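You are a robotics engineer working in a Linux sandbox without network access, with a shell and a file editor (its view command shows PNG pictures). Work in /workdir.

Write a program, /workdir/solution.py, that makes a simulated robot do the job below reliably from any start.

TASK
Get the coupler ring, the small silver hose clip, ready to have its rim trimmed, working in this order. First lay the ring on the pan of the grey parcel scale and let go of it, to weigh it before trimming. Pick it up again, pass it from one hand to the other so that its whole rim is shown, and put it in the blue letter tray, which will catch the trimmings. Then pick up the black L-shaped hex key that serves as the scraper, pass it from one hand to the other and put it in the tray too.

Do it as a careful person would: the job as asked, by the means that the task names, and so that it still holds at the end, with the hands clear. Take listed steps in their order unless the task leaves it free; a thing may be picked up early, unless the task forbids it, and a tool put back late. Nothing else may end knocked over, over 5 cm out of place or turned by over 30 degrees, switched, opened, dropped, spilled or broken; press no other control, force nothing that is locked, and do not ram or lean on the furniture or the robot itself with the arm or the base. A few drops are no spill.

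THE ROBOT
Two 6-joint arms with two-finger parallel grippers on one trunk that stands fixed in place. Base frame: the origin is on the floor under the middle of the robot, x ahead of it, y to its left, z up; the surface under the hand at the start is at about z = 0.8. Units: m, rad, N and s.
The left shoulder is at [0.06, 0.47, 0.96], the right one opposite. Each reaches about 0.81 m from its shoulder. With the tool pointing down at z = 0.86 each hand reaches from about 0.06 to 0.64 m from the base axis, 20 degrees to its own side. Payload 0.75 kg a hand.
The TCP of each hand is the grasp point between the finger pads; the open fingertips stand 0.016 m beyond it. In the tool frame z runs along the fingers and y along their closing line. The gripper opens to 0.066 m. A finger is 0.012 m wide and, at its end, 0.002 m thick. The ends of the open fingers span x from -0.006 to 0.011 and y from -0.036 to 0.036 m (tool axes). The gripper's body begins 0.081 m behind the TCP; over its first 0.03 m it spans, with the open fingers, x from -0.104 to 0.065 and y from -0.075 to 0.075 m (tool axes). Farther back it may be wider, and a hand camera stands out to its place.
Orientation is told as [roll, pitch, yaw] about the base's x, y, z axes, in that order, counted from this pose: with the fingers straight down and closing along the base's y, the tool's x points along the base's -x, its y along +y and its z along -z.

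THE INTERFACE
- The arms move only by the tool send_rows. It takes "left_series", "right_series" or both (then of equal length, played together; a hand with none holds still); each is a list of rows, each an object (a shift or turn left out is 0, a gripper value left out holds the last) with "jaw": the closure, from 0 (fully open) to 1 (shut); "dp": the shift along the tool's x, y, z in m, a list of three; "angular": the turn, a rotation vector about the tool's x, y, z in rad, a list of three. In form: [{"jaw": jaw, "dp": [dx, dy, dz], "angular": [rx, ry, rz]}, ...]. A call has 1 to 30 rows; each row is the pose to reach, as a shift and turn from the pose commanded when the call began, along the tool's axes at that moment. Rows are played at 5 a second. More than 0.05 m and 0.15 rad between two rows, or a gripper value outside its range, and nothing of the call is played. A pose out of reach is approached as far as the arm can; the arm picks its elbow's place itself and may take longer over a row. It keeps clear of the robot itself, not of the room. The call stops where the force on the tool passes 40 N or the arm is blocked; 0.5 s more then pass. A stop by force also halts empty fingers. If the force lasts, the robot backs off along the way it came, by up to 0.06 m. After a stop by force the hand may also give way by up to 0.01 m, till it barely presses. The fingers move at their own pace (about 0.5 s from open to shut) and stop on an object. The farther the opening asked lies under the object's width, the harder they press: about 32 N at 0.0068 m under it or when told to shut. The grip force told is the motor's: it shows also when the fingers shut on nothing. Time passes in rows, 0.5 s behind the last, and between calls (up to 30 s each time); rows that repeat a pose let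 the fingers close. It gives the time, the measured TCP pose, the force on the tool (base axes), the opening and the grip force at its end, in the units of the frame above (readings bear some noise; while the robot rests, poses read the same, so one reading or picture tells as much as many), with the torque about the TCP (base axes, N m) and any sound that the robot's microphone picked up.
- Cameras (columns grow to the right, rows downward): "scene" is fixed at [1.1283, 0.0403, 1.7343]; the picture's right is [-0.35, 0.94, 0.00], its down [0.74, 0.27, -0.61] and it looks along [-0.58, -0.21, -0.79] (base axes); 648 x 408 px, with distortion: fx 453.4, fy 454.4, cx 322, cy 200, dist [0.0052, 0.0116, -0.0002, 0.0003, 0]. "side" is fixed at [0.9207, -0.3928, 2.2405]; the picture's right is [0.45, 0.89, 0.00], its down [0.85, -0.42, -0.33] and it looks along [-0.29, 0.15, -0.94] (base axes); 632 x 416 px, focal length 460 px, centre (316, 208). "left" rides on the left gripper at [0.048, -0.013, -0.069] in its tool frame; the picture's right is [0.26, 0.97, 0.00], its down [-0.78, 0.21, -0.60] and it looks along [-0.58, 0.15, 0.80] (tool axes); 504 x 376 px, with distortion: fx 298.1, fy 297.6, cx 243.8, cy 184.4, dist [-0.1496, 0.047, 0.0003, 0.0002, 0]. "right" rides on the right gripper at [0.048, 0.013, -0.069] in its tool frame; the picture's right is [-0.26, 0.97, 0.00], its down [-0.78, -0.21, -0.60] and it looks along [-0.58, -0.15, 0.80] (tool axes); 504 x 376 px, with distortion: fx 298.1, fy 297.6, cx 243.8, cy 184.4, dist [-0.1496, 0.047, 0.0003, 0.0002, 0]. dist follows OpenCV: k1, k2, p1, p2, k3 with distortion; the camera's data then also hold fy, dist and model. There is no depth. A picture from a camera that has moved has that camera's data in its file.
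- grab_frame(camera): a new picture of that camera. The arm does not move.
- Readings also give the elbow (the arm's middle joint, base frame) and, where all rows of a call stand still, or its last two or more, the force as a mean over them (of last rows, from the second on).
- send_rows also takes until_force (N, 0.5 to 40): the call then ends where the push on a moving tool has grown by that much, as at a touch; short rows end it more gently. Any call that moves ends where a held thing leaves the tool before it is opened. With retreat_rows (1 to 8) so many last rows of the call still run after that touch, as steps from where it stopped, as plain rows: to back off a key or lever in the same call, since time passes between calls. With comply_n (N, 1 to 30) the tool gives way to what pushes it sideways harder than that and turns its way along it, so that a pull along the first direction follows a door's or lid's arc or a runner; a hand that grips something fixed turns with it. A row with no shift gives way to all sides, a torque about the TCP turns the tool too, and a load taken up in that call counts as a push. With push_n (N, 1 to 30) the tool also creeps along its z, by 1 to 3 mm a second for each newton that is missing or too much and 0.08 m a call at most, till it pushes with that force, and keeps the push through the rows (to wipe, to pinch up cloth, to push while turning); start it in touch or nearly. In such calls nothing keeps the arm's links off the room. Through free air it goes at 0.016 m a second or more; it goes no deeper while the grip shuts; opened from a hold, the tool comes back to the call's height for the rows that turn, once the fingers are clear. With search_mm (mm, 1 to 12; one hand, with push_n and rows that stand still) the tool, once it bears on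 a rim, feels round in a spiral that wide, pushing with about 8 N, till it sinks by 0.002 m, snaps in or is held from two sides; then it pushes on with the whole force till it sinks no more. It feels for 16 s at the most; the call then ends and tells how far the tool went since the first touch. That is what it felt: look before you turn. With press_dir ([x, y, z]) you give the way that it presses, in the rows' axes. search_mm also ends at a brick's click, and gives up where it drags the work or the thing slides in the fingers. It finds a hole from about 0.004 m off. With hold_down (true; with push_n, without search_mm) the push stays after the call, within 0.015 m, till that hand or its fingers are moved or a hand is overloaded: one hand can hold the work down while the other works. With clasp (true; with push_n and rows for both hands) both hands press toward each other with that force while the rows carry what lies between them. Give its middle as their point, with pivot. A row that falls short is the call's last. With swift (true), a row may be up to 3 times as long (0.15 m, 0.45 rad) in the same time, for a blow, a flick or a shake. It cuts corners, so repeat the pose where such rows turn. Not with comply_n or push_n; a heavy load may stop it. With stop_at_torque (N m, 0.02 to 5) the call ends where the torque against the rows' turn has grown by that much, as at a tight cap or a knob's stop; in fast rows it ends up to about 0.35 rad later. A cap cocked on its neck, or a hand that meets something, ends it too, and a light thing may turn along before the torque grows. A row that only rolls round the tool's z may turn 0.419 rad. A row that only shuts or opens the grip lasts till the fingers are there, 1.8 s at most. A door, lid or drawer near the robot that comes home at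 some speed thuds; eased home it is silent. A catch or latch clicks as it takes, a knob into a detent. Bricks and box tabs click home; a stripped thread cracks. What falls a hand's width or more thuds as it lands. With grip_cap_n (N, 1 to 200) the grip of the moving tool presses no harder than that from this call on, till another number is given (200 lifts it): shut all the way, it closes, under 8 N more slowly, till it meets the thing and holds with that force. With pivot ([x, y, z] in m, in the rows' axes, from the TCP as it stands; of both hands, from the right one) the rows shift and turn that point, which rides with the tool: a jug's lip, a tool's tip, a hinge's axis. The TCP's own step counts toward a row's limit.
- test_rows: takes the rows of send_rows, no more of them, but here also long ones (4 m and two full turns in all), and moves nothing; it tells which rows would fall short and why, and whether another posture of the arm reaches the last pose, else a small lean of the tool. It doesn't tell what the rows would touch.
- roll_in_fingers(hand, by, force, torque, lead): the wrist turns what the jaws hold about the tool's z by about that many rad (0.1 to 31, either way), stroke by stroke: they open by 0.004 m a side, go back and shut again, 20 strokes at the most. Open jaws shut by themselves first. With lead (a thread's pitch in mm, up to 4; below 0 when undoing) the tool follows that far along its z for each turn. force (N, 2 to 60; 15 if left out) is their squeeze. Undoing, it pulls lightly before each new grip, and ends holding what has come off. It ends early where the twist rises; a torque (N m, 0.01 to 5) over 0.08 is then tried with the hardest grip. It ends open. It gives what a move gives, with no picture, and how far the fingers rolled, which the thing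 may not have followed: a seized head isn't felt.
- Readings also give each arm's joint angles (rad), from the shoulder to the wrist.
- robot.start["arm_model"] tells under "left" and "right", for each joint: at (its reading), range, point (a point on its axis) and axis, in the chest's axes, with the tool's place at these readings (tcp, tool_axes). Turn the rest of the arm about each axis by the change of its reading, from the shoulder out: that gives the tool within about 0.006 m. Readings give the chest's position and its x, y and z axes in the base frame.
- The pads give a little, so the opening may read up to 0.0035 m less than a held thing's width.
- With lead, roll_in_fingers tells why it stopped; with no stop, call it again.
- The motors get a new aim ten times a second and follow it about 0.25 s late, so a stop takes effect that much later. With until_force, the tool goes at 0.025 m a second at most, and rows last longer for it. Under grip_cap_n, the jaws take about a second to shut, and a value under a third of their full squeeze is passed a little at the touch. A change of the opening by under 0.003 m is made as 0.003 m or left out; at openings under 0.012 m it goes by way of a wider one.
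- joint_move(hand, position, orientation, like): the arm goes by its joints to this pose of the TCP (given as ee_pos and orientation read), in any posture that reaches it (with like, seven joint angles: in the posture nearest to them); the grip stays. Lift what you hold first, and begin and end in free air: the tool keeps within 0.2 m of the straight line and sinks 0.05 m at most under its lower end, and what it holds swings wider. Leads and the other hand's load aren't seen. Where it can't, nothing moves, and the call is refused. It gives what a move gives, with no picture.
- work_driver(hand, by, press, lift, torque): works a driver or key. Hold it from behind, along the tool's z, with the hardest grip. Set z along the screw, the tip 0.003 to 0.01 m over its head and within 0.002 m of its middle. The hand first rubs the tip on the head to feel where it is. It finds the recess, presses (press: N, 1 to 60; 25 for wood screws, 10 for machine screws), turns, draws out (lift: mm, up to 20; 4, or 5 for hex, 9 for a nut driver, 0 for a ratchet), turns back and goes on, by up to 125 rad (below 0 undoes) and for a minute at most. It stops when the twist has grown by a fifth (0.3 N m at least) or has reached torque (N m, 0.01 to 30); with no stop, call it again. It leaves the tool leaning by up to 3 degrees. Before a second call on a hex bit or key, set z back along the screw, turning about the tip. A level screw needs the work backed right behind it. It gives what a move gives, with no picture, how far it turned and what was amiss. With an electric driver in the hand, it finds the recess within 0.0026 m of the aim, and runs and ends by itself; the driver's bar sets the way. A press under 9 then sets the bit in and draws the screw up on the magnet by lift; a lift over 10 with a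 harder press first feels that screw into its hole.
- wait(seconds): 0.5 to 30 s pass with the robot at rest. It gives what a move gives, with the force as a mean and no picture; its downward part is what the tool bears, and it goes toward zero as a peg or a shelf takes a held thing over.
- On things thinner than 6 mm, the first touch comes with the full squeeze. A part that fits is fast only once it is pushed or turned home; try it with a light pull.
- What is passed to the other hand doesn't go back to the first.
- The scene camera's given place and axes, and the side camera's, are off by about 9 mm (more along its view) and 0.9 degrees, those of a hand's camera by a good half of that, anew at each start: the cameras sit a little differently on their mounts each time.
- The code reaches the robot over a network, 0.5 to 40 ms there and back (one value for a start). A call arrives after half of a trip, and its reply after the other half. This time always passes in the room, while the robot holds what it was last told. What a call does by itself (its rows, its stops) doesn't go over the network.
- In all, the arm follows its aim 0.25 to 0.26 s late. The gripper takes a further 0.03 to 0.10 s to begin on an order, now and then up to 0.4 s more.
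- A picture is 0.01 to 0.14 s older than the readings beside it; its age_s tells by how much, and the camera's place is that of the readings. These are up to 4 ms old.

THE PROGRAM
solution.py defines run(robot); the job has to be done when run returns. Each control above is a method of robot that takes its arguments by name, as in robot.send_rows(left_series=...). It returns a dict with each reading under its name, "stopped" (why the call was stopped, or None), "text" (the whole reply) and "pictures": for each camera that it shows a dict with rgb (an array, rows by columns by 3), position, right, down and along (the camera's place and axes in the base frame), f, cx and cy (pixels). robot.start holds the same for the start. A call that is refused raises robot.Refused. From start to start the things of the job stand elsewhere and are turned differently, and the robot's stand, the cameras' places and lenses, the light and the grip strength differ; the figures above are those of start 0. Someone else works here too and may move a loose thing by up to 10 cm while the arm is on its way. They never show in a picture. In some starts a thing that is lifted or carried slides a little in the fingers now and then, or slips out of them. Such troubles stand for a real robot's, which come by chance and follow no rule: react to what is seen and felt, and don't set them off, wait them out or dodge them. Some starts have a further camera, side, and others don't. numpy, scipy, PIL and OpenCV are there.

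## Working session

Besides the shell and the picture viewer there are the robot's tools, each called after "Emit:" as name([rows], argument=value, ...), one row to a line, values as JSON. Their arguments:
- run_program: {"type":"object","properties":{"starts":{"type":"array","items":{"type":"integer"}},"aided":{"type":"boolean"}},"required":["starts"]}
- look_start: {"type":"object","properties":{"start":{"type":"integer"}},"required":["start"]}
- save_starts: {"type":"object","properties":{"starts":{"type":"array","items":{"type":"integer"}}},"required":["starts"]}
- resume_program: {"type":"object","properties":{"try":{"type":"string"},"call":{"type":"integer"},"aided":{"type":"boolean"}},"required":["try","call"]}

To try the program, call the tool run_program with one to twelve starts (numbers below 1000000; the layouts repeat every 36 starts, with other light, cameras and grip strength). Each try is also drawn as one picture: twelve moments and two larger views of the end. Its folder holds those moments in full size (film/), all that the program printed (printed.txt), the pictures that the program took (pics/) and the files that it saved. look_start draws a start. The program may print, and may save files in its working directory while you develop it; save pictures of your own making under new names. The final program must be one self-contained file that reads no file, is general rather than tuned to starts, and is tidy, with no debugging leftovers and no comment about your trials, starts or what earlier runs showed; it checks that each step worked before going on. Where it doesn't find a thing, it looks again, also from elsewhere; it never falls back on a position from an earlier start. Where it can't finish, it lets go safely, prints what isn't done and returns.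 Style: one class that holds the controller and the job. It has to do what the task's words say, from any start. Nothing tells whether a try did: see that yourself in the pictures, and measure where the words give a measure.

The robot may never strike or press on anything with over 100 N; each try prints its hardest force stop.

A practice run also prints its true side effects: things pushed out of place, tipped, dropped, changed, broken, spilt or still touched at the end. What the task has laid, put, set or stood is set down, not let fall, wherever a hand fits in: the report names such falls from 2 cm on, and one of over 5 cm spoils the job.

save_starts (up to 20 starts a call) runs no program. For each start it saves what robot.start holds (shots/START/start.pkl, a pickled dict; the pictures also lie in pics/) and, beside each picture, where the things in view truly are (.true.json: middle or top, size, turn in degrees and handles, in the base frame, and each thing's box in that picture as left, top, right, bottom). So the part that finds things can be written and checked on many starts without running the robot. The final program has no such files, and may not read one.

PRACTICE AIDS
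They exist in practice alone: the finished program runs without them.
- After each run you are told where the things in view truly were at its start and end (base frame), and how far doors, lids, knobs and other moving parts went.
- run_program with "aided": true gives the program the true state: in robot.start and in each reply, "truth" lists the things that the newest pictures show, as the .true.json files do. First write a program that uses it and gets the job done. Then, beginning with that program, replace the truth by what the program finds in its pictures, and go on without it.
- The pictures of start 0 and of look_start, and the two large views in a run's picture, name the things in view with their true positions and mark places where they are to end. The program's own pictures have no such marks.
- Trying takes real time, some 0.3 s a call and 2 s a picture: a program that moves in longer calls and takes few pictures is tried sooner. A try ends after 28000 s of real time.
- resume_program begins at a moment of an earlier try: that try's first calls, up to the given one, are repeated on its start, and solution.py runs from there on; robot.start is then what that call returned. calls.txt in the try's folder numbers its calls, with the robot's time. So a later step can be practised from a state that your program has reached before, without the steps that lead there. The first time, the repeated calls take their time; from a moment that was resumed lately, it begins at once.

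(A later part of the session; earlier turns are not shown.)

Emit:
run_program(starts=[37,44,45,49,56,59,60,61,38,39,43,50], aided=true)

```text
start 37: the program ran to its end; ended at 302 s after 177 calls; force stops 0; side effects: none; picture: runs/017_start37/film.png
truly, at the start (base frame, m): hose clip middle [0.221, 0.081, 0.806], turned 101.0 degrees; parcel scale pan top [0.343, -0.118, 0.818], turned -90.0 degrees; rack letter tray top [0.612, -0.061, 0.804], turned 13.0 degrees; hex key middle [0.352, 0.107, 0.802], turned -96.0 degrees; parcel scale middle [0.325, -0.118, 0.809], turned -90.0 degrees; parcel scale tare button middle [0.239, -0.173, 0.819], slid to -0.0 (shut 0.0, open 0.002); letter tray middle [0.612, -0.061, 0.832], turned 13.0 degrees
truly, at the end (base frame, m): hose clip middle [0.542, 0.025, 0.809], turned 156.0 degrees; parcel scale pan top [0.343, -0.118, 0.818], turned -90.0 degrees; rack letter tray top [0.621, -0.062, 0.804], turned 14.0 degrees; hex key middle [0.614, -0.185, 0.806], turned 85.0 degrees; parcel scale tare button middle [0.239, -0.173, 0.819], slid to -0.0 (shut 0.0, open 0.002); parcel scale middle [0.325, -0.118, 0.809], turned -90.0 degrees
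truly, parts that move: parcel scale tare button slides from 0 (shut) to 2 (open) mm: -0 at the start, -0 to -0 on the way, -0 at the end; station emergency stop slides from 0 (shut) to 7 (open) mm: 0 at the start, 0 to 0 on the way, 0 at the end; station stop button slides from 0 (shut) to 4 (open) mm: -0 at the start, -0 to -0 on the way, -0 at the end

start 44: the program ran to its end; ended at 303 s after 183 calls; force stops 0; side effects: none; picture: runs/017_start44/film.png
truly, at the start (base frame, m): hose clip middle [0.287, 0.192, 0.806], turned -86.0 degrees; parcel scale pan top [0.346, -0.17, 0.818], turned -90.0 degrees; rack letter tray top [0.699, -0.119, 0.804], turned -140.0 degrees; hex key middle [0.384, 0.008, 0.802], turned 101.0 degrees; parcel scale middle [0.328, -0.17, 0.809], turned -90.0 degrees; parcel scale tare button middle [0.242, -0.225, 0.819], slid to -0.0 (shut 0.0, open 0.002)
truly, at the end (base frame, m): hose clip middle [0.628, -0.15, 0.809], turned 100.0 degrees; parcel scale pan top [0.346, -0.17, 0.818], turned -90.0 degrees; rack letter tray top [0.702, -0.125, 0.804], turned -139.0 degrees; hex key middle [0.635, -0.086, 0.806], turned 40.0 degrees; parcel scale tare button middle [0.242, -0.225, 0.819], slid to -0.0 (shut 0.0, open 0.002); parcel scale middle [0.328, -0.17, 0.809], turned -90.0 degrees
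truly, parts that move: parcel scale tare button slides from 0 (shut) to 2 (open) mm: -0 at the start, -0 to -0 on the way, -0 at the end; station emergency stop slides from 0 (shut) to 7 (open) mm: 0 at the start, 0 to 0 on the way, 0 at the end; station stop button slides from 0 (shut) to 4 (open) mm: -0 at the start, -0 to -0 on the way, -0 at the end; station start button slides from 0 (shut) to 4 (open) mm: -0 at the start, -0 to -0 on the way, -0 at the end

start 45: the program ran to its end; ended at 277 s after 161 calls; force stops 1, the hardest at 40 N; side effects: none; picture: runs/017_start45/film.png
truly, at the start (base frame, m): hose clip middle [0.39, 0.119, 0.806], turned -152.0 degrees; parcel scale pan top [0.358, -0.17, 0.818], turned -90.0 degrees; rack letter tray top [0.682, -0.113, 0.804], turned -5.0 degrees; hex key middle [0.29, 0.129, 0.802], turned -153.0 degrees; parcel scale middle [0.34, -0.17, 0.809], turned -90.0 degrees; parcel scale tare button middle [0.254, -0.225, 0.819], slid to -0.0 (shut 0.0, open 0.002)
truly, at the end (base frame, m): hose clip middle [0.624, -0.189, 0.809], turned 166.0 degrees; parcel scale pan top [0.358, -0.17, 0.818], turned -90.0 degrees; rack letter tray top [0.683, -0.11, 0.804], turned -5.0 degrees; hex key middle [0.633, -0.255, 0.806], turned 10.0 degrees; parcel scale tare button middle [0.254, -0.225, 0.819], slid to -0.0 (shut 0.0, open 0.002); parcel scale middle [0.34, -0.17, 0.809], turned -90.0 degrees
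truly, parts that move: parcel scale tare button slides from 0 (shut) to 2 (open) mm: -0 at the start, -0 to -0 on the way, -0 at the end

start 49: the program ran to its end; ended at 360 s after 243 calls; force stops 0; side effects: none; picture: runs/017_start49/film.png
truly, at the start (base frame, m): hose clip middle [0.246, 0.017, 0.806], turned 51.0 degrees; parcel scale pan top [0.372, -0.32, 0.818], turned -90.0 degrees; rack letter tray top [0.71, -0.23, 0.804], turned -123.0 degrees; hex key middle [0.235, -0.15, 0.802], turned 78.0 degrees; parcel scale tare button middle [0.268, -0.375, 0.819], slid to -0.0 (shut 0.0, open 0.002); parcel scale middle [0.354, -0.32, 0.809], turned -90.0 degrees
truly, at the end (base frame, m): hose clip middle [0.633, -0.235, 0.809], turned 117.0 degrees; parcel scale pan top [0.372, -0.32, 0.818], turned -90.0 degrees; rack letter tray top [0.708, -0.227, 0.804], turned -123.0 degrees; hex key middle [0.6, -0.192, 0.806], turned 62.0 degrees; parcel scale tare button middle [0.268, -0.375, 0.819], slid to -0.0 (shut 0.0, open 0.002); parcel scale middle [0.354, -0.32, 0.809], turned -90.0 degrees
truly, parts that move: parcel scale tare button slides from 0 (shut) to 2 (open) mm: -0 at the start, -0 to -0 on the way, -0 at the end; station emergency stop slides from 0 (shut) to 7 (open) mm: 0 at the start, 0 to 0 on the way, 0 at the end; station stop button slides from 0 (shut) to 4 (open) mm: -0 at the start, -0 to -0 on the way, -0 at the end; station start button slides from 0 (shut) to 4 (open) mm: -0 at the start, -0 to -0 on the way, -0 at the end; direction switch turns from 0 (shut) to 90 (open) degrees: 0 at the start, 0 to 0 on the way, 0 at the end

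start 56: the program ran to its end; ended at 349 s after 219 calls; force stops 1, the hardest at 40 N; side effects: none; picture: runs/017_start56/film.png
truly, at the start (base frame, m): hose clip middle [0.443, 0.068, 0.806], turned 133.0 degrees; parcel scale pan top [0.343, -0.199, 0.818], turned -90.0 degrees; rack letter tray top [0.683, -0.154, 0.804], turned -167.0 degrees; hex key middle [0.405, -0.061, 0.802], turned 155.0 degrees; parcel scale middle [0.325, -0.199, 0.809], turned -90.0 degrees; parcel scale tare button middle [0.239, -0.254, 0.819], slid to -0.0 (shut 0.0, open 0.002); letter tray middle [0.683, -0.154, 0.832], turned -167.0 degrees
truly, at the end (base frame, m): hose clip middle [0.594, -0.095, 0.809], turned -39.0 degrees; parcel scale pan top [0.343, -0.199, 0.818], turned -90.0 degrees; rack letter tray top [0.677, -0.148, 0.804], turned -167.0 degrees; hex key middle [0.671, -0.276, 0.806], turned 16.0 degrees; parcel scale tare button middle [0.239, -0.254, 0.819], slid to -0.0 (shut 0.0, open 0.002); parcel scale middle [0.325, -0.199, 0.809], turned -90.0 degrees
truly, parts that move: parcel scale tare button slides from 0 (shut) to 2 (open) mm: -0 at the start, -0 to -0 on the way, -0 at the end; station start button slides from 0 (shut) to 4 (open) mm: -0 at the start, -0 to -0 on the way, -0 at the end; station stop button slides from 0 (shut) to 4 (open) mm: -0 at the start, -0 to -0 on the way, -0 at the end; direction switch turns from 0 (shut) to 90 (open) degrees: 0 at the start, 0 to 0 on the way, 0 at the end; station emergency stop slides from 0 (shut) to 7 (open) mm: 0 at the start, 0 to 0 on the way, 0 at the end; main switch turns from 0 (shut) to 90 (open) degrees: 90 at the start, 90 to 90 on the way, 90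 at the end
17 Trouble in weighing the ring: the ring is no longer where it was

start 59: the program ran to its end; ended at 387 s after 270 calls; force stops 0; side effects: none; picture: runs/017_start59/film.png
truly, at the start (base frame, m): hose clip middle [0.296, 0.239, 0.806], turned 132.0 degrees; parcel scale pan top [0.393, -0.012, 0.818], turned -90.0 degrees; rack letter tray top [0.712, 0.11, 0.804], turned -158.0 degrees; hex key middle [0.447, 0.151, 0.802], turned -157.0 degrees; parcel scale tare button middle [0.289, -0.067, 0.819], slid to -0.0 (shut 0.0, open 0.002); parcel scale middle [0.375, -0.012, 0.809], turned -90.0 degrees; letter tray middle [0.712, 0.11, 0.832], turned -158.0 degrees
truly, at the end (base frame, m): hose clip middle [0.62, 0.19, 0.809], turned -138.0 degrees; parcel scale pan top [0.393, -0.012, 0.818], turned -90.0 degrees; rack letter tray top [0.716, 0.106, 0.804], turned -158.0 degrees; hex key middle [0.652, 0.202, 0.814], turned 27.0 degrees; parcel scale tare button middle [0.289, -0.067, 0.819], slid to -0.0 (shut 0.0, open 0.002)
truly, parts that move: parcel scale tare button slides from 0 (shut) to 2 (open) mm: -0 at the start, -0 to -0 on the way, -0 at the end; main switch turns from 0 (shut) to 90 (open) degrees: 90 at the start, 90 to 90 on the way, 90 at the end; direction switch turns from 0 (shut) to 90 (open) degrees: 0 at the start, 0 to 0 on the way, 0 at the end; station start button slides from 0 (shut) to 4 (open) mm: -0 at the start, -0 to -0 on the way, -0 at the end
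113 Trouble in passing the key and putting it in the tray: the key is no longer where it was
182 Trouble in passing the key and putting it in the tray: the right hand shut to 0.0000 m, so not on the key
205 Trouble in passing the key and putting it in the tray: the right hand shut to 0.0000 m, so not on the key

start 60: the program ran to its end; ended at 402 s after 281 calls; force stops 0; side effects: none; picture: runs/017_start60/film.png
truly, at the start (base frame, m): hose clip middle [0.23, 0.15, 0.806], turned 172.0 degrees; parcel scale pan top [0.343, -0.068, 0.818], turned -90.0 degrees; rack letter tray top [0.665, 0.168, 0.804], turned 116.0 degrees; hex key middle [0.367, 0.089, 0.802], turned 159.0 degrees; parcel scale middle [0.325, -0.068, 0.809], turned -90.0 degrees; parcel scale tare button middle [0.239, -0.123, 0.819], slid to -0.0 (shut 0.0, open 0.002)
truly, at the end (base frame, m): hose clip middle [0.62, 0.194, 0.809], turned 49.0 degrees; parcel scale pan top [0.336, -0.083, 0.818], turned -92.0 degrees; rack letter tray top [0.668, 0.165, 0.804], turned 116.0 degrees; hex key middle [0.538, 0.131, 0.806], turned -40.0 degrees; parcel scale tare button middle [0.23, -0.134, 0.819], slid to -0.0 (shut 0.0, open 0.002); parcel scale middle [0.318, -0.082, 0.809], turned -92.0 degrees
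truly, parts that move: parcel scale tare button slides from 0 (shut) to 2 (open) mm: -0 at the start, -0 to -0 on the way, -0 at the end; direction switch turns from 0 (shut) to 90 (open) degrees: 0 at the start, 0 to 0 on the way, 0 at the end; main switch turns from 0 (shut) to 90 (open) degrees: 90 at the start, 90 to 90 on the way, 90 at the end
72 Trouble in passing the ring and putting it in the tray: the ring slipped out of the right hand
191 Trouble in passing the key and putting it in the tray: the right hand shut to 0.0000 m, so not on the key
211 Trouble in passing the key and putting it in the tray: the right hand shut to 0.0000 m, so not on the key

start 61: the program ran to its end; ended at 322 s after 206 calls; force stops 5, the hardest at 40 N; side effects: none; picture: runs/017_start61/film.png
truly, at the start (base frame, m): hose clip middle [0.436, 0.087, 0.806], turned -114.0 degrees; parcel scale pan top [0.393, -0.22, 0.818], turned -90.0 degrees; rack letter tray top [0.679, -0.228, 0.804], turned 14.0 degrees; hex key middle [0.424, -0.028, 0.802], turned 129.0 degrees; parcel scale tare button middle [0.289, -0.275, 0.819], slid to -0.0 (shut 0.0, open 0.002); parcel scale middle [0.375, -0.22, 0.809], turned -90.0 degrees
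truly, at the end (base frame, m): hose clip middle [0.635, -0.214, 0.809], turned 173.0 degrees; parcel scale pan top [0.393, -0.22, 0.818], turned -90.0 degrees; rack letter tray top [0.671, -0.227, 0.804], turned 14.0 degrees; hex key middle [0.648, -0.307, 0.806], turned 95.0 degrees; parcel scale tare button middle [0.289, -0.275, 0.819], slid to -0.0 (shut 0.0, open 0.002); parcel scale middle [0.375, -0.22, 0.809], turned -90.0 degrees
truly, parts that move: parcel scale tare button slides from 0 (shut) to 2 (open) mm: -0 at the start, -0 to -0 on the way, -0 at the end; station stop button slides from 0 (shut) to 4 (open) mm: -0 at the start, -0 to -0 on the way, -0 at the end; station emergency stop slides from 0 (shut) to 7 (open) mm: 0 at the start, 0 to 0 on the way, 0 at the end; station start button slides from 0 (shut) to 4 (open) mm: -0 at the start, -0 to -0 on the way, -0 at the end

start 38: the program ran to its end; ended at 321 s after 192 calls; force stops 4, the hardest at 40 N; side effects: none; picture: runs/017_start38/film.png
truly, at the start (base frame, m): hose clip middle [0.297, 0.11, 0.806], turned -118.0 degrees; parcel scale pan top [0.343, -0.254, 0.818], turned -90.0 degrees; rack letter tray top [0.748, -0.145, 0.804], turned -22.0 degrees; hex key middle [0.327, -0.105, 0.802], turned -28.0 degrees; parcel scale tare button middle [0.239, -0.309, 0.819], slid to -0.0 (shut 0.0, open 0.002); parcel scale middle [0.325, -0.254, 0.809], turned -90.0 degrees
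truly, at the end (base frame, m): hose clip middle [0.645, -0.203, 0.809], turned -139.0 degrees; parcel scale pan top [0.342, -0.254, 0.818], turned -90.0 degrees; rack letter tray top [0.748, -0.144, 0.804], turned -23.0 degrees; hex key middle [0.653, -0.258, 0.806], turned -11.0 degrees; parcel scale tare button middle [0.239, -0.309, 0.819], slid to -0.0 (shut 0.0, open 0.002); parcel scale middle [0.324, -0.254, 0.809], turned -90.0 degrees
truly, parts that move: parcel scale tare button slides from 0 (shut) to 2 (open) mm: -0 at the start, -0 to -0 on the way, -0 at the end; station stop button slides from 0 (shut) to 4 (open) mm: -0 at the start, -0 to -0 on the way, -0 at the end; station start button slides from 0 (shut) to 4 (open) mm: -0 at the start, -0 to -0 on the way, -0 at the end; station emergency stop slides from 0 (shut) to 7 (open) mm: 0 at the start, 0 to 0 on the way, 0 at the end; direction switch turns from 0 (shut) to 90 (open) degrees: 0 at the start, 0 to 0 on the way, 0 at the end; main switch turns from 0 (shut) to 90 (open) degrees: 90 at the start, 90 to 90 on the way, 90 at the end
18 Trouble in weighing the ring: the ring is no longer where it was

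start 39: the program ran to its end; ended at 278 s after 171 calls; force stops 0; side effects: none; picture: runs/017_start39/film.png
truly, at the start (base frame, m): hose clip middle [0.24, 0.063, 0.806], turned 81.0 degrees; parcel scale pan top [0.383, -0.22, 0.818], turned -90.0 degrees; rack letter tray top [0.724, -0.168, 0.804], turned -173.0 degrees; hex key middle [0.297, -0.039, 0.802], turned 3.0 degrees; parcel scale middle [0.365, -0.22, 0.809], turned -90.0 degrees; parcel scale tare button middle [0.279, -0.275, 0.819], slid to -0.0 (shut 0.0, open 0.002)
truly, at the end (base frame, m): hose clip middle [0.655, -0.188, 0.809], turned 55.0 degrees; parcel scale pan top [0.383, -0.22, 0.818], turned -90.0 degrees; rack letter tray top [0.728, -0.162, 0.804], turned -173.0 degrees; hex key middle [0.695, -0.285, 0.806], turned 148.0 degrees; parcel scale tare button middle [0.279, -0.275, 0.819], slid to -0.0 (shut 0.0, open 0.002); parcel scale middle [0.365, -0.22, 0.809], turned -90.0 degrees
truly, parts that move: parcel scale tare button slides from 0 (shut) to 2 (open) mm: -0 at the start, -0 to -0 on the way, -0 at the end; station emergency stop slides from 0 (shut) to 7 (open) mm: 0 at the start, 0 to 0 on the way, 0 at the end; station stop button slides from 0 (shut) to 4 (open) mm: -0 at the start, -0 to -0 on the way, -0 at the end

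start 43: the program ran to its end; ended at 535 s after 421 calls; force stops 0; side effects: none; picture: runs/017_start43/film.png
truly, at the start (base frame, m): hose clip middle [0.412, 0.233, 0.806], turned -65.0 degrees; parcel scale pan top [0.343, -0.064, 0.818], turned -90.0 degrees; rack letter tray top [0.683, 0.157, 0.804], turned -115.0 degrees; hex key middle [0.345, 0.114, 0.802], turned -126.0 degrees; parcel scale middle [0.325, -0.064, 0.809], turned -90.0 degrees; parcel scale tare button middle [0.239, -0.119, 0.819], slid to -0.0 (shut 0.0, open 0.002)
truly, at the end (base frame, m): hose clip middle [0.583, 0.138, 0.809], turned -14.0 degrees; parcel scale pan top [0.343, -0.066, 0.818], turned -89.0 degrees; rack letter tray top [0.682, 0.156, 0.804], turned -115.0 degrees; hex key middle [0.456, -0.084, 0.802], turned -81.0 degrees; parcel scale tare button middle [0.24, -0.123, 0.819], slid to -0.0 (shut 0.0, open 0.002); parcel scale middle [0.325, -0.066, 0.809], turned -89.0 degrees
truly, parts that move: parcel scale tare button slides from 0 (shut) to 2 (open) mm: -0 at the start, -0 to -0 on the way, -0 at the end; station stop button slides from 0 (shut) to 4 (open) mm: -0 at the start, -0 to -0 on the way, -0 at the end; station start button slides from 0 (shut) to 4 (open) mm: -0 at the start, -0 to -0 on the way, -0 at the end; station emergency stop slides from 0 (shut) to 7 (open) mm: 0 at the start, 0 to 0 on the way, 0 at the end
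19 Trouble in weighing the ring: the ring is no longer where it was
68 Trouble in passing the ring and putting it in the tray: the right hand met something above the ring
182 Trouble in passing the key and putting it in the tray: the right hand met something above the key
205 Trouble in passing the key and putting it in the tray: the right hand met something above the key
226 Trouble in passing the key and putting it in the tray: the right hand met something above the key
249 Trouble in passing the key and putting it in the tray: the right hand met something above the key
273 Trouble in passing the key and putting it in the tray: the right hand met something above the key
293 Trouble in passing the key and putting it in the tray: the right hand met something above the key
318 Trouble in passing the key and putting it in the tray: the right hand met something above the key
341 Trouble in passing the key and putting it in the tray: the right hand shut to 0.0000 m, so not on the key
361 Trouble in passing the key and putting it in the tray: the right hand met something above the key
379 Trouble in passing the key and putting it in the tray: the right hand met something above the key
400 Trouble in passing the key and putting it in the tray: the right hand shut to 0.0000 m, so not on the key
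419 Trouble in passing the key and putting it in the tray: the right hand met something above the key
421 Not done: passing the key and putting it in the tray; checking the tray

start 50: the program ran to its end; ended at 320 s after 208 calls; force stops 0; side effects: none; picture: runs/017_start50/film.png
truly, at the start (base frame, m): hose clip middle [0.261, 0.309, 0.806], turned -101.0 degrees; parcel scale pan top [0.343, 0.051, 0.818], turned -90.0 degrees; rack letter tray top [0.707, 0.154, 0.804], turned -124.0 degrees; hex key middle [0.355, 0.216, 0.802], turned -122.0 degrees; rubber stamp middle [0.55, -0.659, 0.839], turned -82.0 degrees
truly, at the end (base frame, m): hose clip middle [0.651, 0.228, 0.809], turned 63.0 degrees; parcel scale pan top [0.343, 0.052, 0.818], turned -90.0 degrees; rack letter tray top [0.707, 0.156, 0.804], turned -124.0 degrees; hex key middle [0.602, 0.134, 0.806], turned -29.0 degrees; rubber stamp middle [0.55, -0.659, 0.839], turned -82.0 degrees
truly, parts that move: parcel scale tare button slides from 0 (shut) to 2 (open) mm: -0 at the start, -0 to -0 on the way, -0 at the end; direction switch turns from 0 (shut) to 90 (open) degrees: 0 at the start, 0 to 0 on the way, 0 at the end; main switch turns from 0 (shut) to 90 (open) degrees: 90 at the start, 90 to 90 on the way, 90 at the end; station start button slides from 0 (shut) to 4 (open) mm: -0 at the start, -0 to -0 on the way, -0 at the end; station stop button slides from 0 (shut) to 4 (open) mm: -0 at the start, -0 to -0 on the way, -0 at the end; station emergency stop slides from 0 (shut) to 7 (open) mm: 0 at the start, 0 to 0 on the way, 0 at the end
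```

```bash
cd /workdir; ls; wc -l src/*.py solution.py; cat runs/017_start43/dbg.txt | cut -c1-220 | head -150
```

```text
build.sh
dev
pics
reach.py
runs
shots
solution.py
src
start0
summ.py
v
   156 src/a_geometry.py
    95 src/a_kinematics.py
   283 src/b_vision.py
   171 src/c_finders.py
    89 src/d_grips.py
   765 src/e_job.py
  1636 solution.py
  3195 total
  [4] box scale sup 0.87 shown 1.00 at [ 0.331 -0.064  0.802] tilt 0.6
  [4] box scale sup 0.87 shown 1.00 at [ 0.331 -0.064  0.801] tilt 0.6
  [4] box tray sup 0.88 shown 0.78 at [0.684 0.155 0.797] tilt 0.1
  [4] box tray sup 0.88 shown 0.78 at [0.684 0.155 0.797] tilt 0.1
[4] t2 survey left tray
  [7] box tray sup 0.89 shown 0.82 at [0.683 0.151 0.802] tilt 2.3
    box now [0.686 0.154]
[7] t13 survey right scale
  [10] box scale sup 0.79 shown 0.88 at [ 0.328 -0.059  0.793] tilt 3.1
    box now [ 0.317 -0.051]
Done: getting ready
[10] t20 find ring
  [13] sight ring q 0.65 sup 0.70 shown 1.00 at [0.412 0.227 0.806] off [  9. -17.   0.]
[13] t27 survey left scale
  [15] box scale sup 0.83 shown 0.79 at [ 0.309 -0.062  0.812] tilt 0.7
    box now [ 0.304 -0.066]
[15] t38 pick_up left ring
  [17] look_closer ring sup 0.55 shown 1.00 moved [-1.2  5.  -2.4] rot [ 1. -1.  0.] hturn 0
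  [19] look_closer ring sup 0.07 shown 1.00 moved [-0.9 16.8  7.5] rot [-0.  0.  0.] hturn -12
Trouble in weighing the ring: the ring is no longer where it was
[19] t46 recover 
[20] t48 find ring
  [22] sight ring q 0.55 sup 0.62 shown 1.00 at [0.424 0.289 0.81 ] off [13. 57.  6.]
[22] t51 survey left scale
    box now [ 0.304 -0.066]
[22] t51 pick_up left ring
  [24] look_closer ring sup 0.58 shown 1.00 moved [ 3.4  5.  -2.1] rot [ 1. -1.  0.] hturn 0
  [26] look_closer ring sup 0.55 shown 1.00 moved [2.1 3.  0.5] rot [ 1. -1.  0.] hturn 0
  [28] look_closer ring sup 0.59 shown 1.00 moved [-0.2  0.4  1.7] rot [ 2. -1.  0.] hturn -0
  [35] touched, off goal mm [ 1.5 -0.6  0.9] tilt 5
  [36] grasp w 0.0405 in hand [ 3.5  0.  11. ]
  [38] look_at_hold ring sup 0.58 shown 0.79 moved [-2.5 -0.2 -0.9] rot [ 0. -0.  0.] hturn -4
[38] t77 put left ring scale
  place cost 0.1 tilt 4 at [ 0.315 -0.068  0.836]
  [41] look_at_hold ring sup 0.64 shown 0.80 moved [ 0.2 -0.3 -0.7] rot [-0.  1.  0.] hturn -4
  [47] touched, off goal mm [-1.1  1.1  8.3] tilt 4
[49] t91 find ring
  [52] sight ring q 0.49 sup 0.40 shown 1.00 at [ 0.316 -0.062  0.808] off [  5.   1. -16.]
  [52] box scale sup 0.72 shown 0.61 at [ 0.326 -0.063  0.794] tilt 0.9
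Done: weighing the ring
[53] t103 find ring
  [54] sight ring q 0.49 sup 0.40 shown 1.00 at [ 0.316 -0.062  0.808] off [ 0. -0. -0.]
[54] t103 survey left tray
    box now [0.686 0.154]
[54] t103 pick_up right ring
  [57] look_closer ring sup 0.56 shown 1.00 moved [-1.1  2.2 -2.6] rot [-1.  0. -0.] hturn -0
  [60] look_closer ring sup 0.68 shown 1.00 moved [ -0.3   0.6 -11. ] rot [ 0. -1. -0.] hturn -0
  [62] look_closer ring sup 0.57 shown 1.00 moved [-0.4  0.2  0.2] rot [2. 1. 0.] hturn -32
  [68] touched, off goal mm [ 0.9  0.8 12.8] tilt 0
Trouble in passing the ring and putting it in the tray: the right hand met something above the ring
[68] t123 recover 
[70] t127 find ring
  [72] sight ring q 0.47 sup 0.38 shown 1.00 at [ 0.316 -0.062  0.808] off [ 1. -3. -3.]
[72] t130 survey left tray
    box now [0.686 0.154]
[72] t130 pick_up right ring
  [74] look_closer ring sup 0.67 shown 1.00 moved [ -0.4   4.2 -16.4] rot [-0.  0.  0.] hturn -4
  [77] look_closer ring sup 0.65 shown 1.00 moved [-1.3 -2.4 14. ] rot [ 0. -0. -0.] hturn 4
  [79] look_closer ring sup 0.65 shown 1.00 moved [-0.4  0.2  0.3] rot [-0. -0. -0.] hturn -0
  [85] touched, off goal mm [0.8 0.4 1.8] tilt 0
  [86] grasp w 0.0391 in hand [ 3.5  0.  10.6]
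  [89] look_at_hold ring sup 0.67 shown 0.76 moved [-0.9  2.9 -0.3] rot [ 0. -1. -0.] hturn 8
[89] t153 hand_over right ring
  [92] look_at_hold ring sup 0.68 shown 0.76 moved [-0.1 -0.3  0.1] rot [ 0. -1. -0.] hturn 8
  [96] watch ring sup 0.57 shown 1.00 moved [18.7  1.4 12.5] rot [1. 0. 0.] hturn 4
  [98] watch ring sup 0.60 shown 1.00 moved [-0.8 -0.6 -2. ] rot [ 0. -1.  0.] hturn 12
  [101] watch ring sup 0.56 shown 1.00 moved [-1.1  1.6 -0.8] rot [ 0.  2. -0.] hturn -0
  [102] grasp w 0.0408 in hand [3.7 0.9 7.6]
[105] t182 put left ring tray
  place cost 1.7 tilt 16 at [0.585 0.136 0.822]
  [109] look_at_hold ring sup 0.60 shown 0.70 moved [-1.1 -1.6 -0.6] rot [-1. -3.  0.] hturn -12
  [118] touched, off goal mm [ 0.2 -0.2  3.8] tilt 16
[120] t203 find ring
  [123] sight ring q 1.00 sup 0.58 shown 1.00 at [0.578 0.129 0.804] off [-7. -6. -6.]
  [123] box tray sup 0.90 shown 0.35 at [0.676 0.153 0.793] tilt 2.0
Done: passing the ring and putting it in the tray
[123] t208 find key
  [125] sight key q 0.86 sup 0.88 shown 1.00 at [0.326 0.108 0.801] off [  3. -14.  -1.]
[125] t211 survey left tray
    box now [0.686 0.154]
[125] t211 pick_up right key
  [130] look_closer key sup 0.92 shown 1.00 moved [10.9  7.6  0.3] rot [-1.  0. -3.] hturn -3
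  [132] look_closer key sup 0.91 shown 1.00 moved [-1.1 -0.7 -0.9] rot [-1.  0.  0.] hturn 0
  [135] look_closer key sup 0.80 shown 0.95 moved [-1.2  0.7  4.6] rot [ 1. -2. -0.] hturn -0
  [141] touched, off goal mm [ 0.3  0.2 -4.4] tilt 7
  [142] grasp w 0.0044 in hand [26.4 91.9 25.1]
[145] t240 set_aside right key right
  place cost 1.2 tilt -4 at [ 0.48  -0.124  0.826]
  [161] touched, off goal mm [-0.2 -0.1 -9.8] tilt 4
[163] t261 find key
  [166] sight key q 1.11 sup 0.88 shown 1.00 at [ 0.459 -0.09   0.799] off [ 4. -1. -4.]
[166] t265 pick_up right key
  [168] look_closer key sup 0.91 shown 1.00 moved [-0.4  0.4 -2.2] rot [1. 0. 0.] hturn 0
  [170] look_closer key sup 0.91 shown 1.00 moved [-1.1  0.  -1.5] rot [2. 0. 0.] hturn 0
  [173] look_closer key sup 0.90 shown 0.69 moved [ 0.1  0.6 -0.1] rot [0. 1. 0.] hturn 0
  [182] touched, off goal mm [ 2.2  3.4 14.1] tilt 0
Trouble in passing the key and putting it in the tray: the right hand met something above the key
[182] t280 recover 
[185] t285 find key
  [188] sight key q 1.13 sup 0.89 shown 1.00 at [ 0.46  -0.091  0.799] off [ 2. -1. -3.]
[188] t288 survey left tray
    box now [0.686 0.154]
[188] t288 pick_up right key
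  [190] look_closer key sup 0.90 shown 1.00 moved [-1.9  0.1 -2.4] rot [1. 0. 0.] hturn 0
  [192] look_closer key sup 0.91 shown 1.00 moved [-1.2  0.4 -1.7] rot [2. 0. 0.] hturn 0
  [196] look_closer key sup 0.91 shown 0.71 moved [-0.1  0.7 -0.2] rot [1. 1. 0.] hturn 0
  [205] touched, off goal mm [ 2.3  2.4 14.6] tilt 0
Trouble in passing the key and putting it in the tray: the right hand met something above the key
[205] t304 recover 
[207] t308 find key
  [210] sight key q 0.87 sup 0.78 shown 1.00 at [ 0.461 -0.089  0.804] off [3. 0. 2.]
[210] t310 survey left tray
    box now [0.686 0.154]
[210] t310 pick_up right key
  [212] look_closer key sup 0.90 shown 1.00 moved [-4.  -1.6 -2.5] rot [1. 0. 3.] hturn 3
  [214] look_closer key sup 0.90 shown 1.00 moved [-1.4  0.  -1.7] rot [2. 0. 0.] hturn 0
  [217] look_closer key sup 0.90 shown 0.69 moved [-0.1  0.7 -0.2] rot [0. 1. 0.] hturn 0
  [226] touched, off goal mm [ 1.8  4.5 13.9] tilt 0
Trouble in passing the key and putting it in the tray: the right hand met something above the key
[226] t325 recover 
[230] t331 find key
  [233] sight key q 0.90 sup 0.78 shown 1.00 at [ 0.461 -0.089  0.803] off [3. 0. 2.]
[233] t334 survey left tray
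    box now [0.686 0.154]
[233] t334 pick_up right key
  [235] look_closer key sup 0.90 shown 1.00 moved [-4.  -1.5 -2.3] rot [ 1. -0.  3.] hturn 3
  [237] look_closer key sup 0.92 shown 1.00 moved [-1.4 -0.5 -2. ] rot [ 2. -0.  1.] hturn 1
  [240] look_closer key sup 0.90 shown 0.69 moved [-0.4  0.9 -0.1] rot [0. 1. 0.] hturn 0
  [249] touched, off goal mm [ 1.4  2.8 14.8] tilt 0
Trouble in passing the key and putting it in the tray: the right hand met something above the key
[249] t349 recover 
[251] t352 find key
  [254] sight key q 1.24 sup 0.88 shown 1.00 at [ 0.46  -0.091  0.799] off [ 2. -1. -3.]
[254] t355 survey left tray
    box now [0.686 0.154]
[254] t355 pick_up right key
  [256] look_closer key sup 0.91 shown 1.00 moved [-1.6  0.6 -2.1] rot [1. 0. 0.] hturn 0
  [258] look_closer key sup 0.91 shown 1.00 moved [-1.2 -0.1 -2.3] rot [ 2. -0.  0.] hturn 0
    (move took 4 calls, left 5.9 mm of 5.7)
  [264] look_closer key sup 0.90 shown 0.69 moved [-0.2  0.8  0.1] rot [0. 1. 0.] hturn 0
  [273] touched, off goal mm [ 3.2  2.8 13.5] tilt 0
Trouble in passing the key and putting it in the tray: the right hand met something above the key
[273] t373 recover 
[275] t377 find key
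  [278] sight key q 1.08 sup 0.88 shown 1.00 at [ 0.46  -0.091  0.799] off [ 2. -2. -3.]
[278] t380 survey left tray
    box now [0.686 0.154]
[278] t380 pick_up right key
  [280] look_closer key sup 0.90 shown 1.00 moved [-1.5  0.5 -2.1] rot [1. 0. 0.] hturn 0
  [282] look_closer key sup 0.91 shown 1.00 moved [-1.3  0.1 -2.4] rot [ 2. -0.  0.] hturn 0
```

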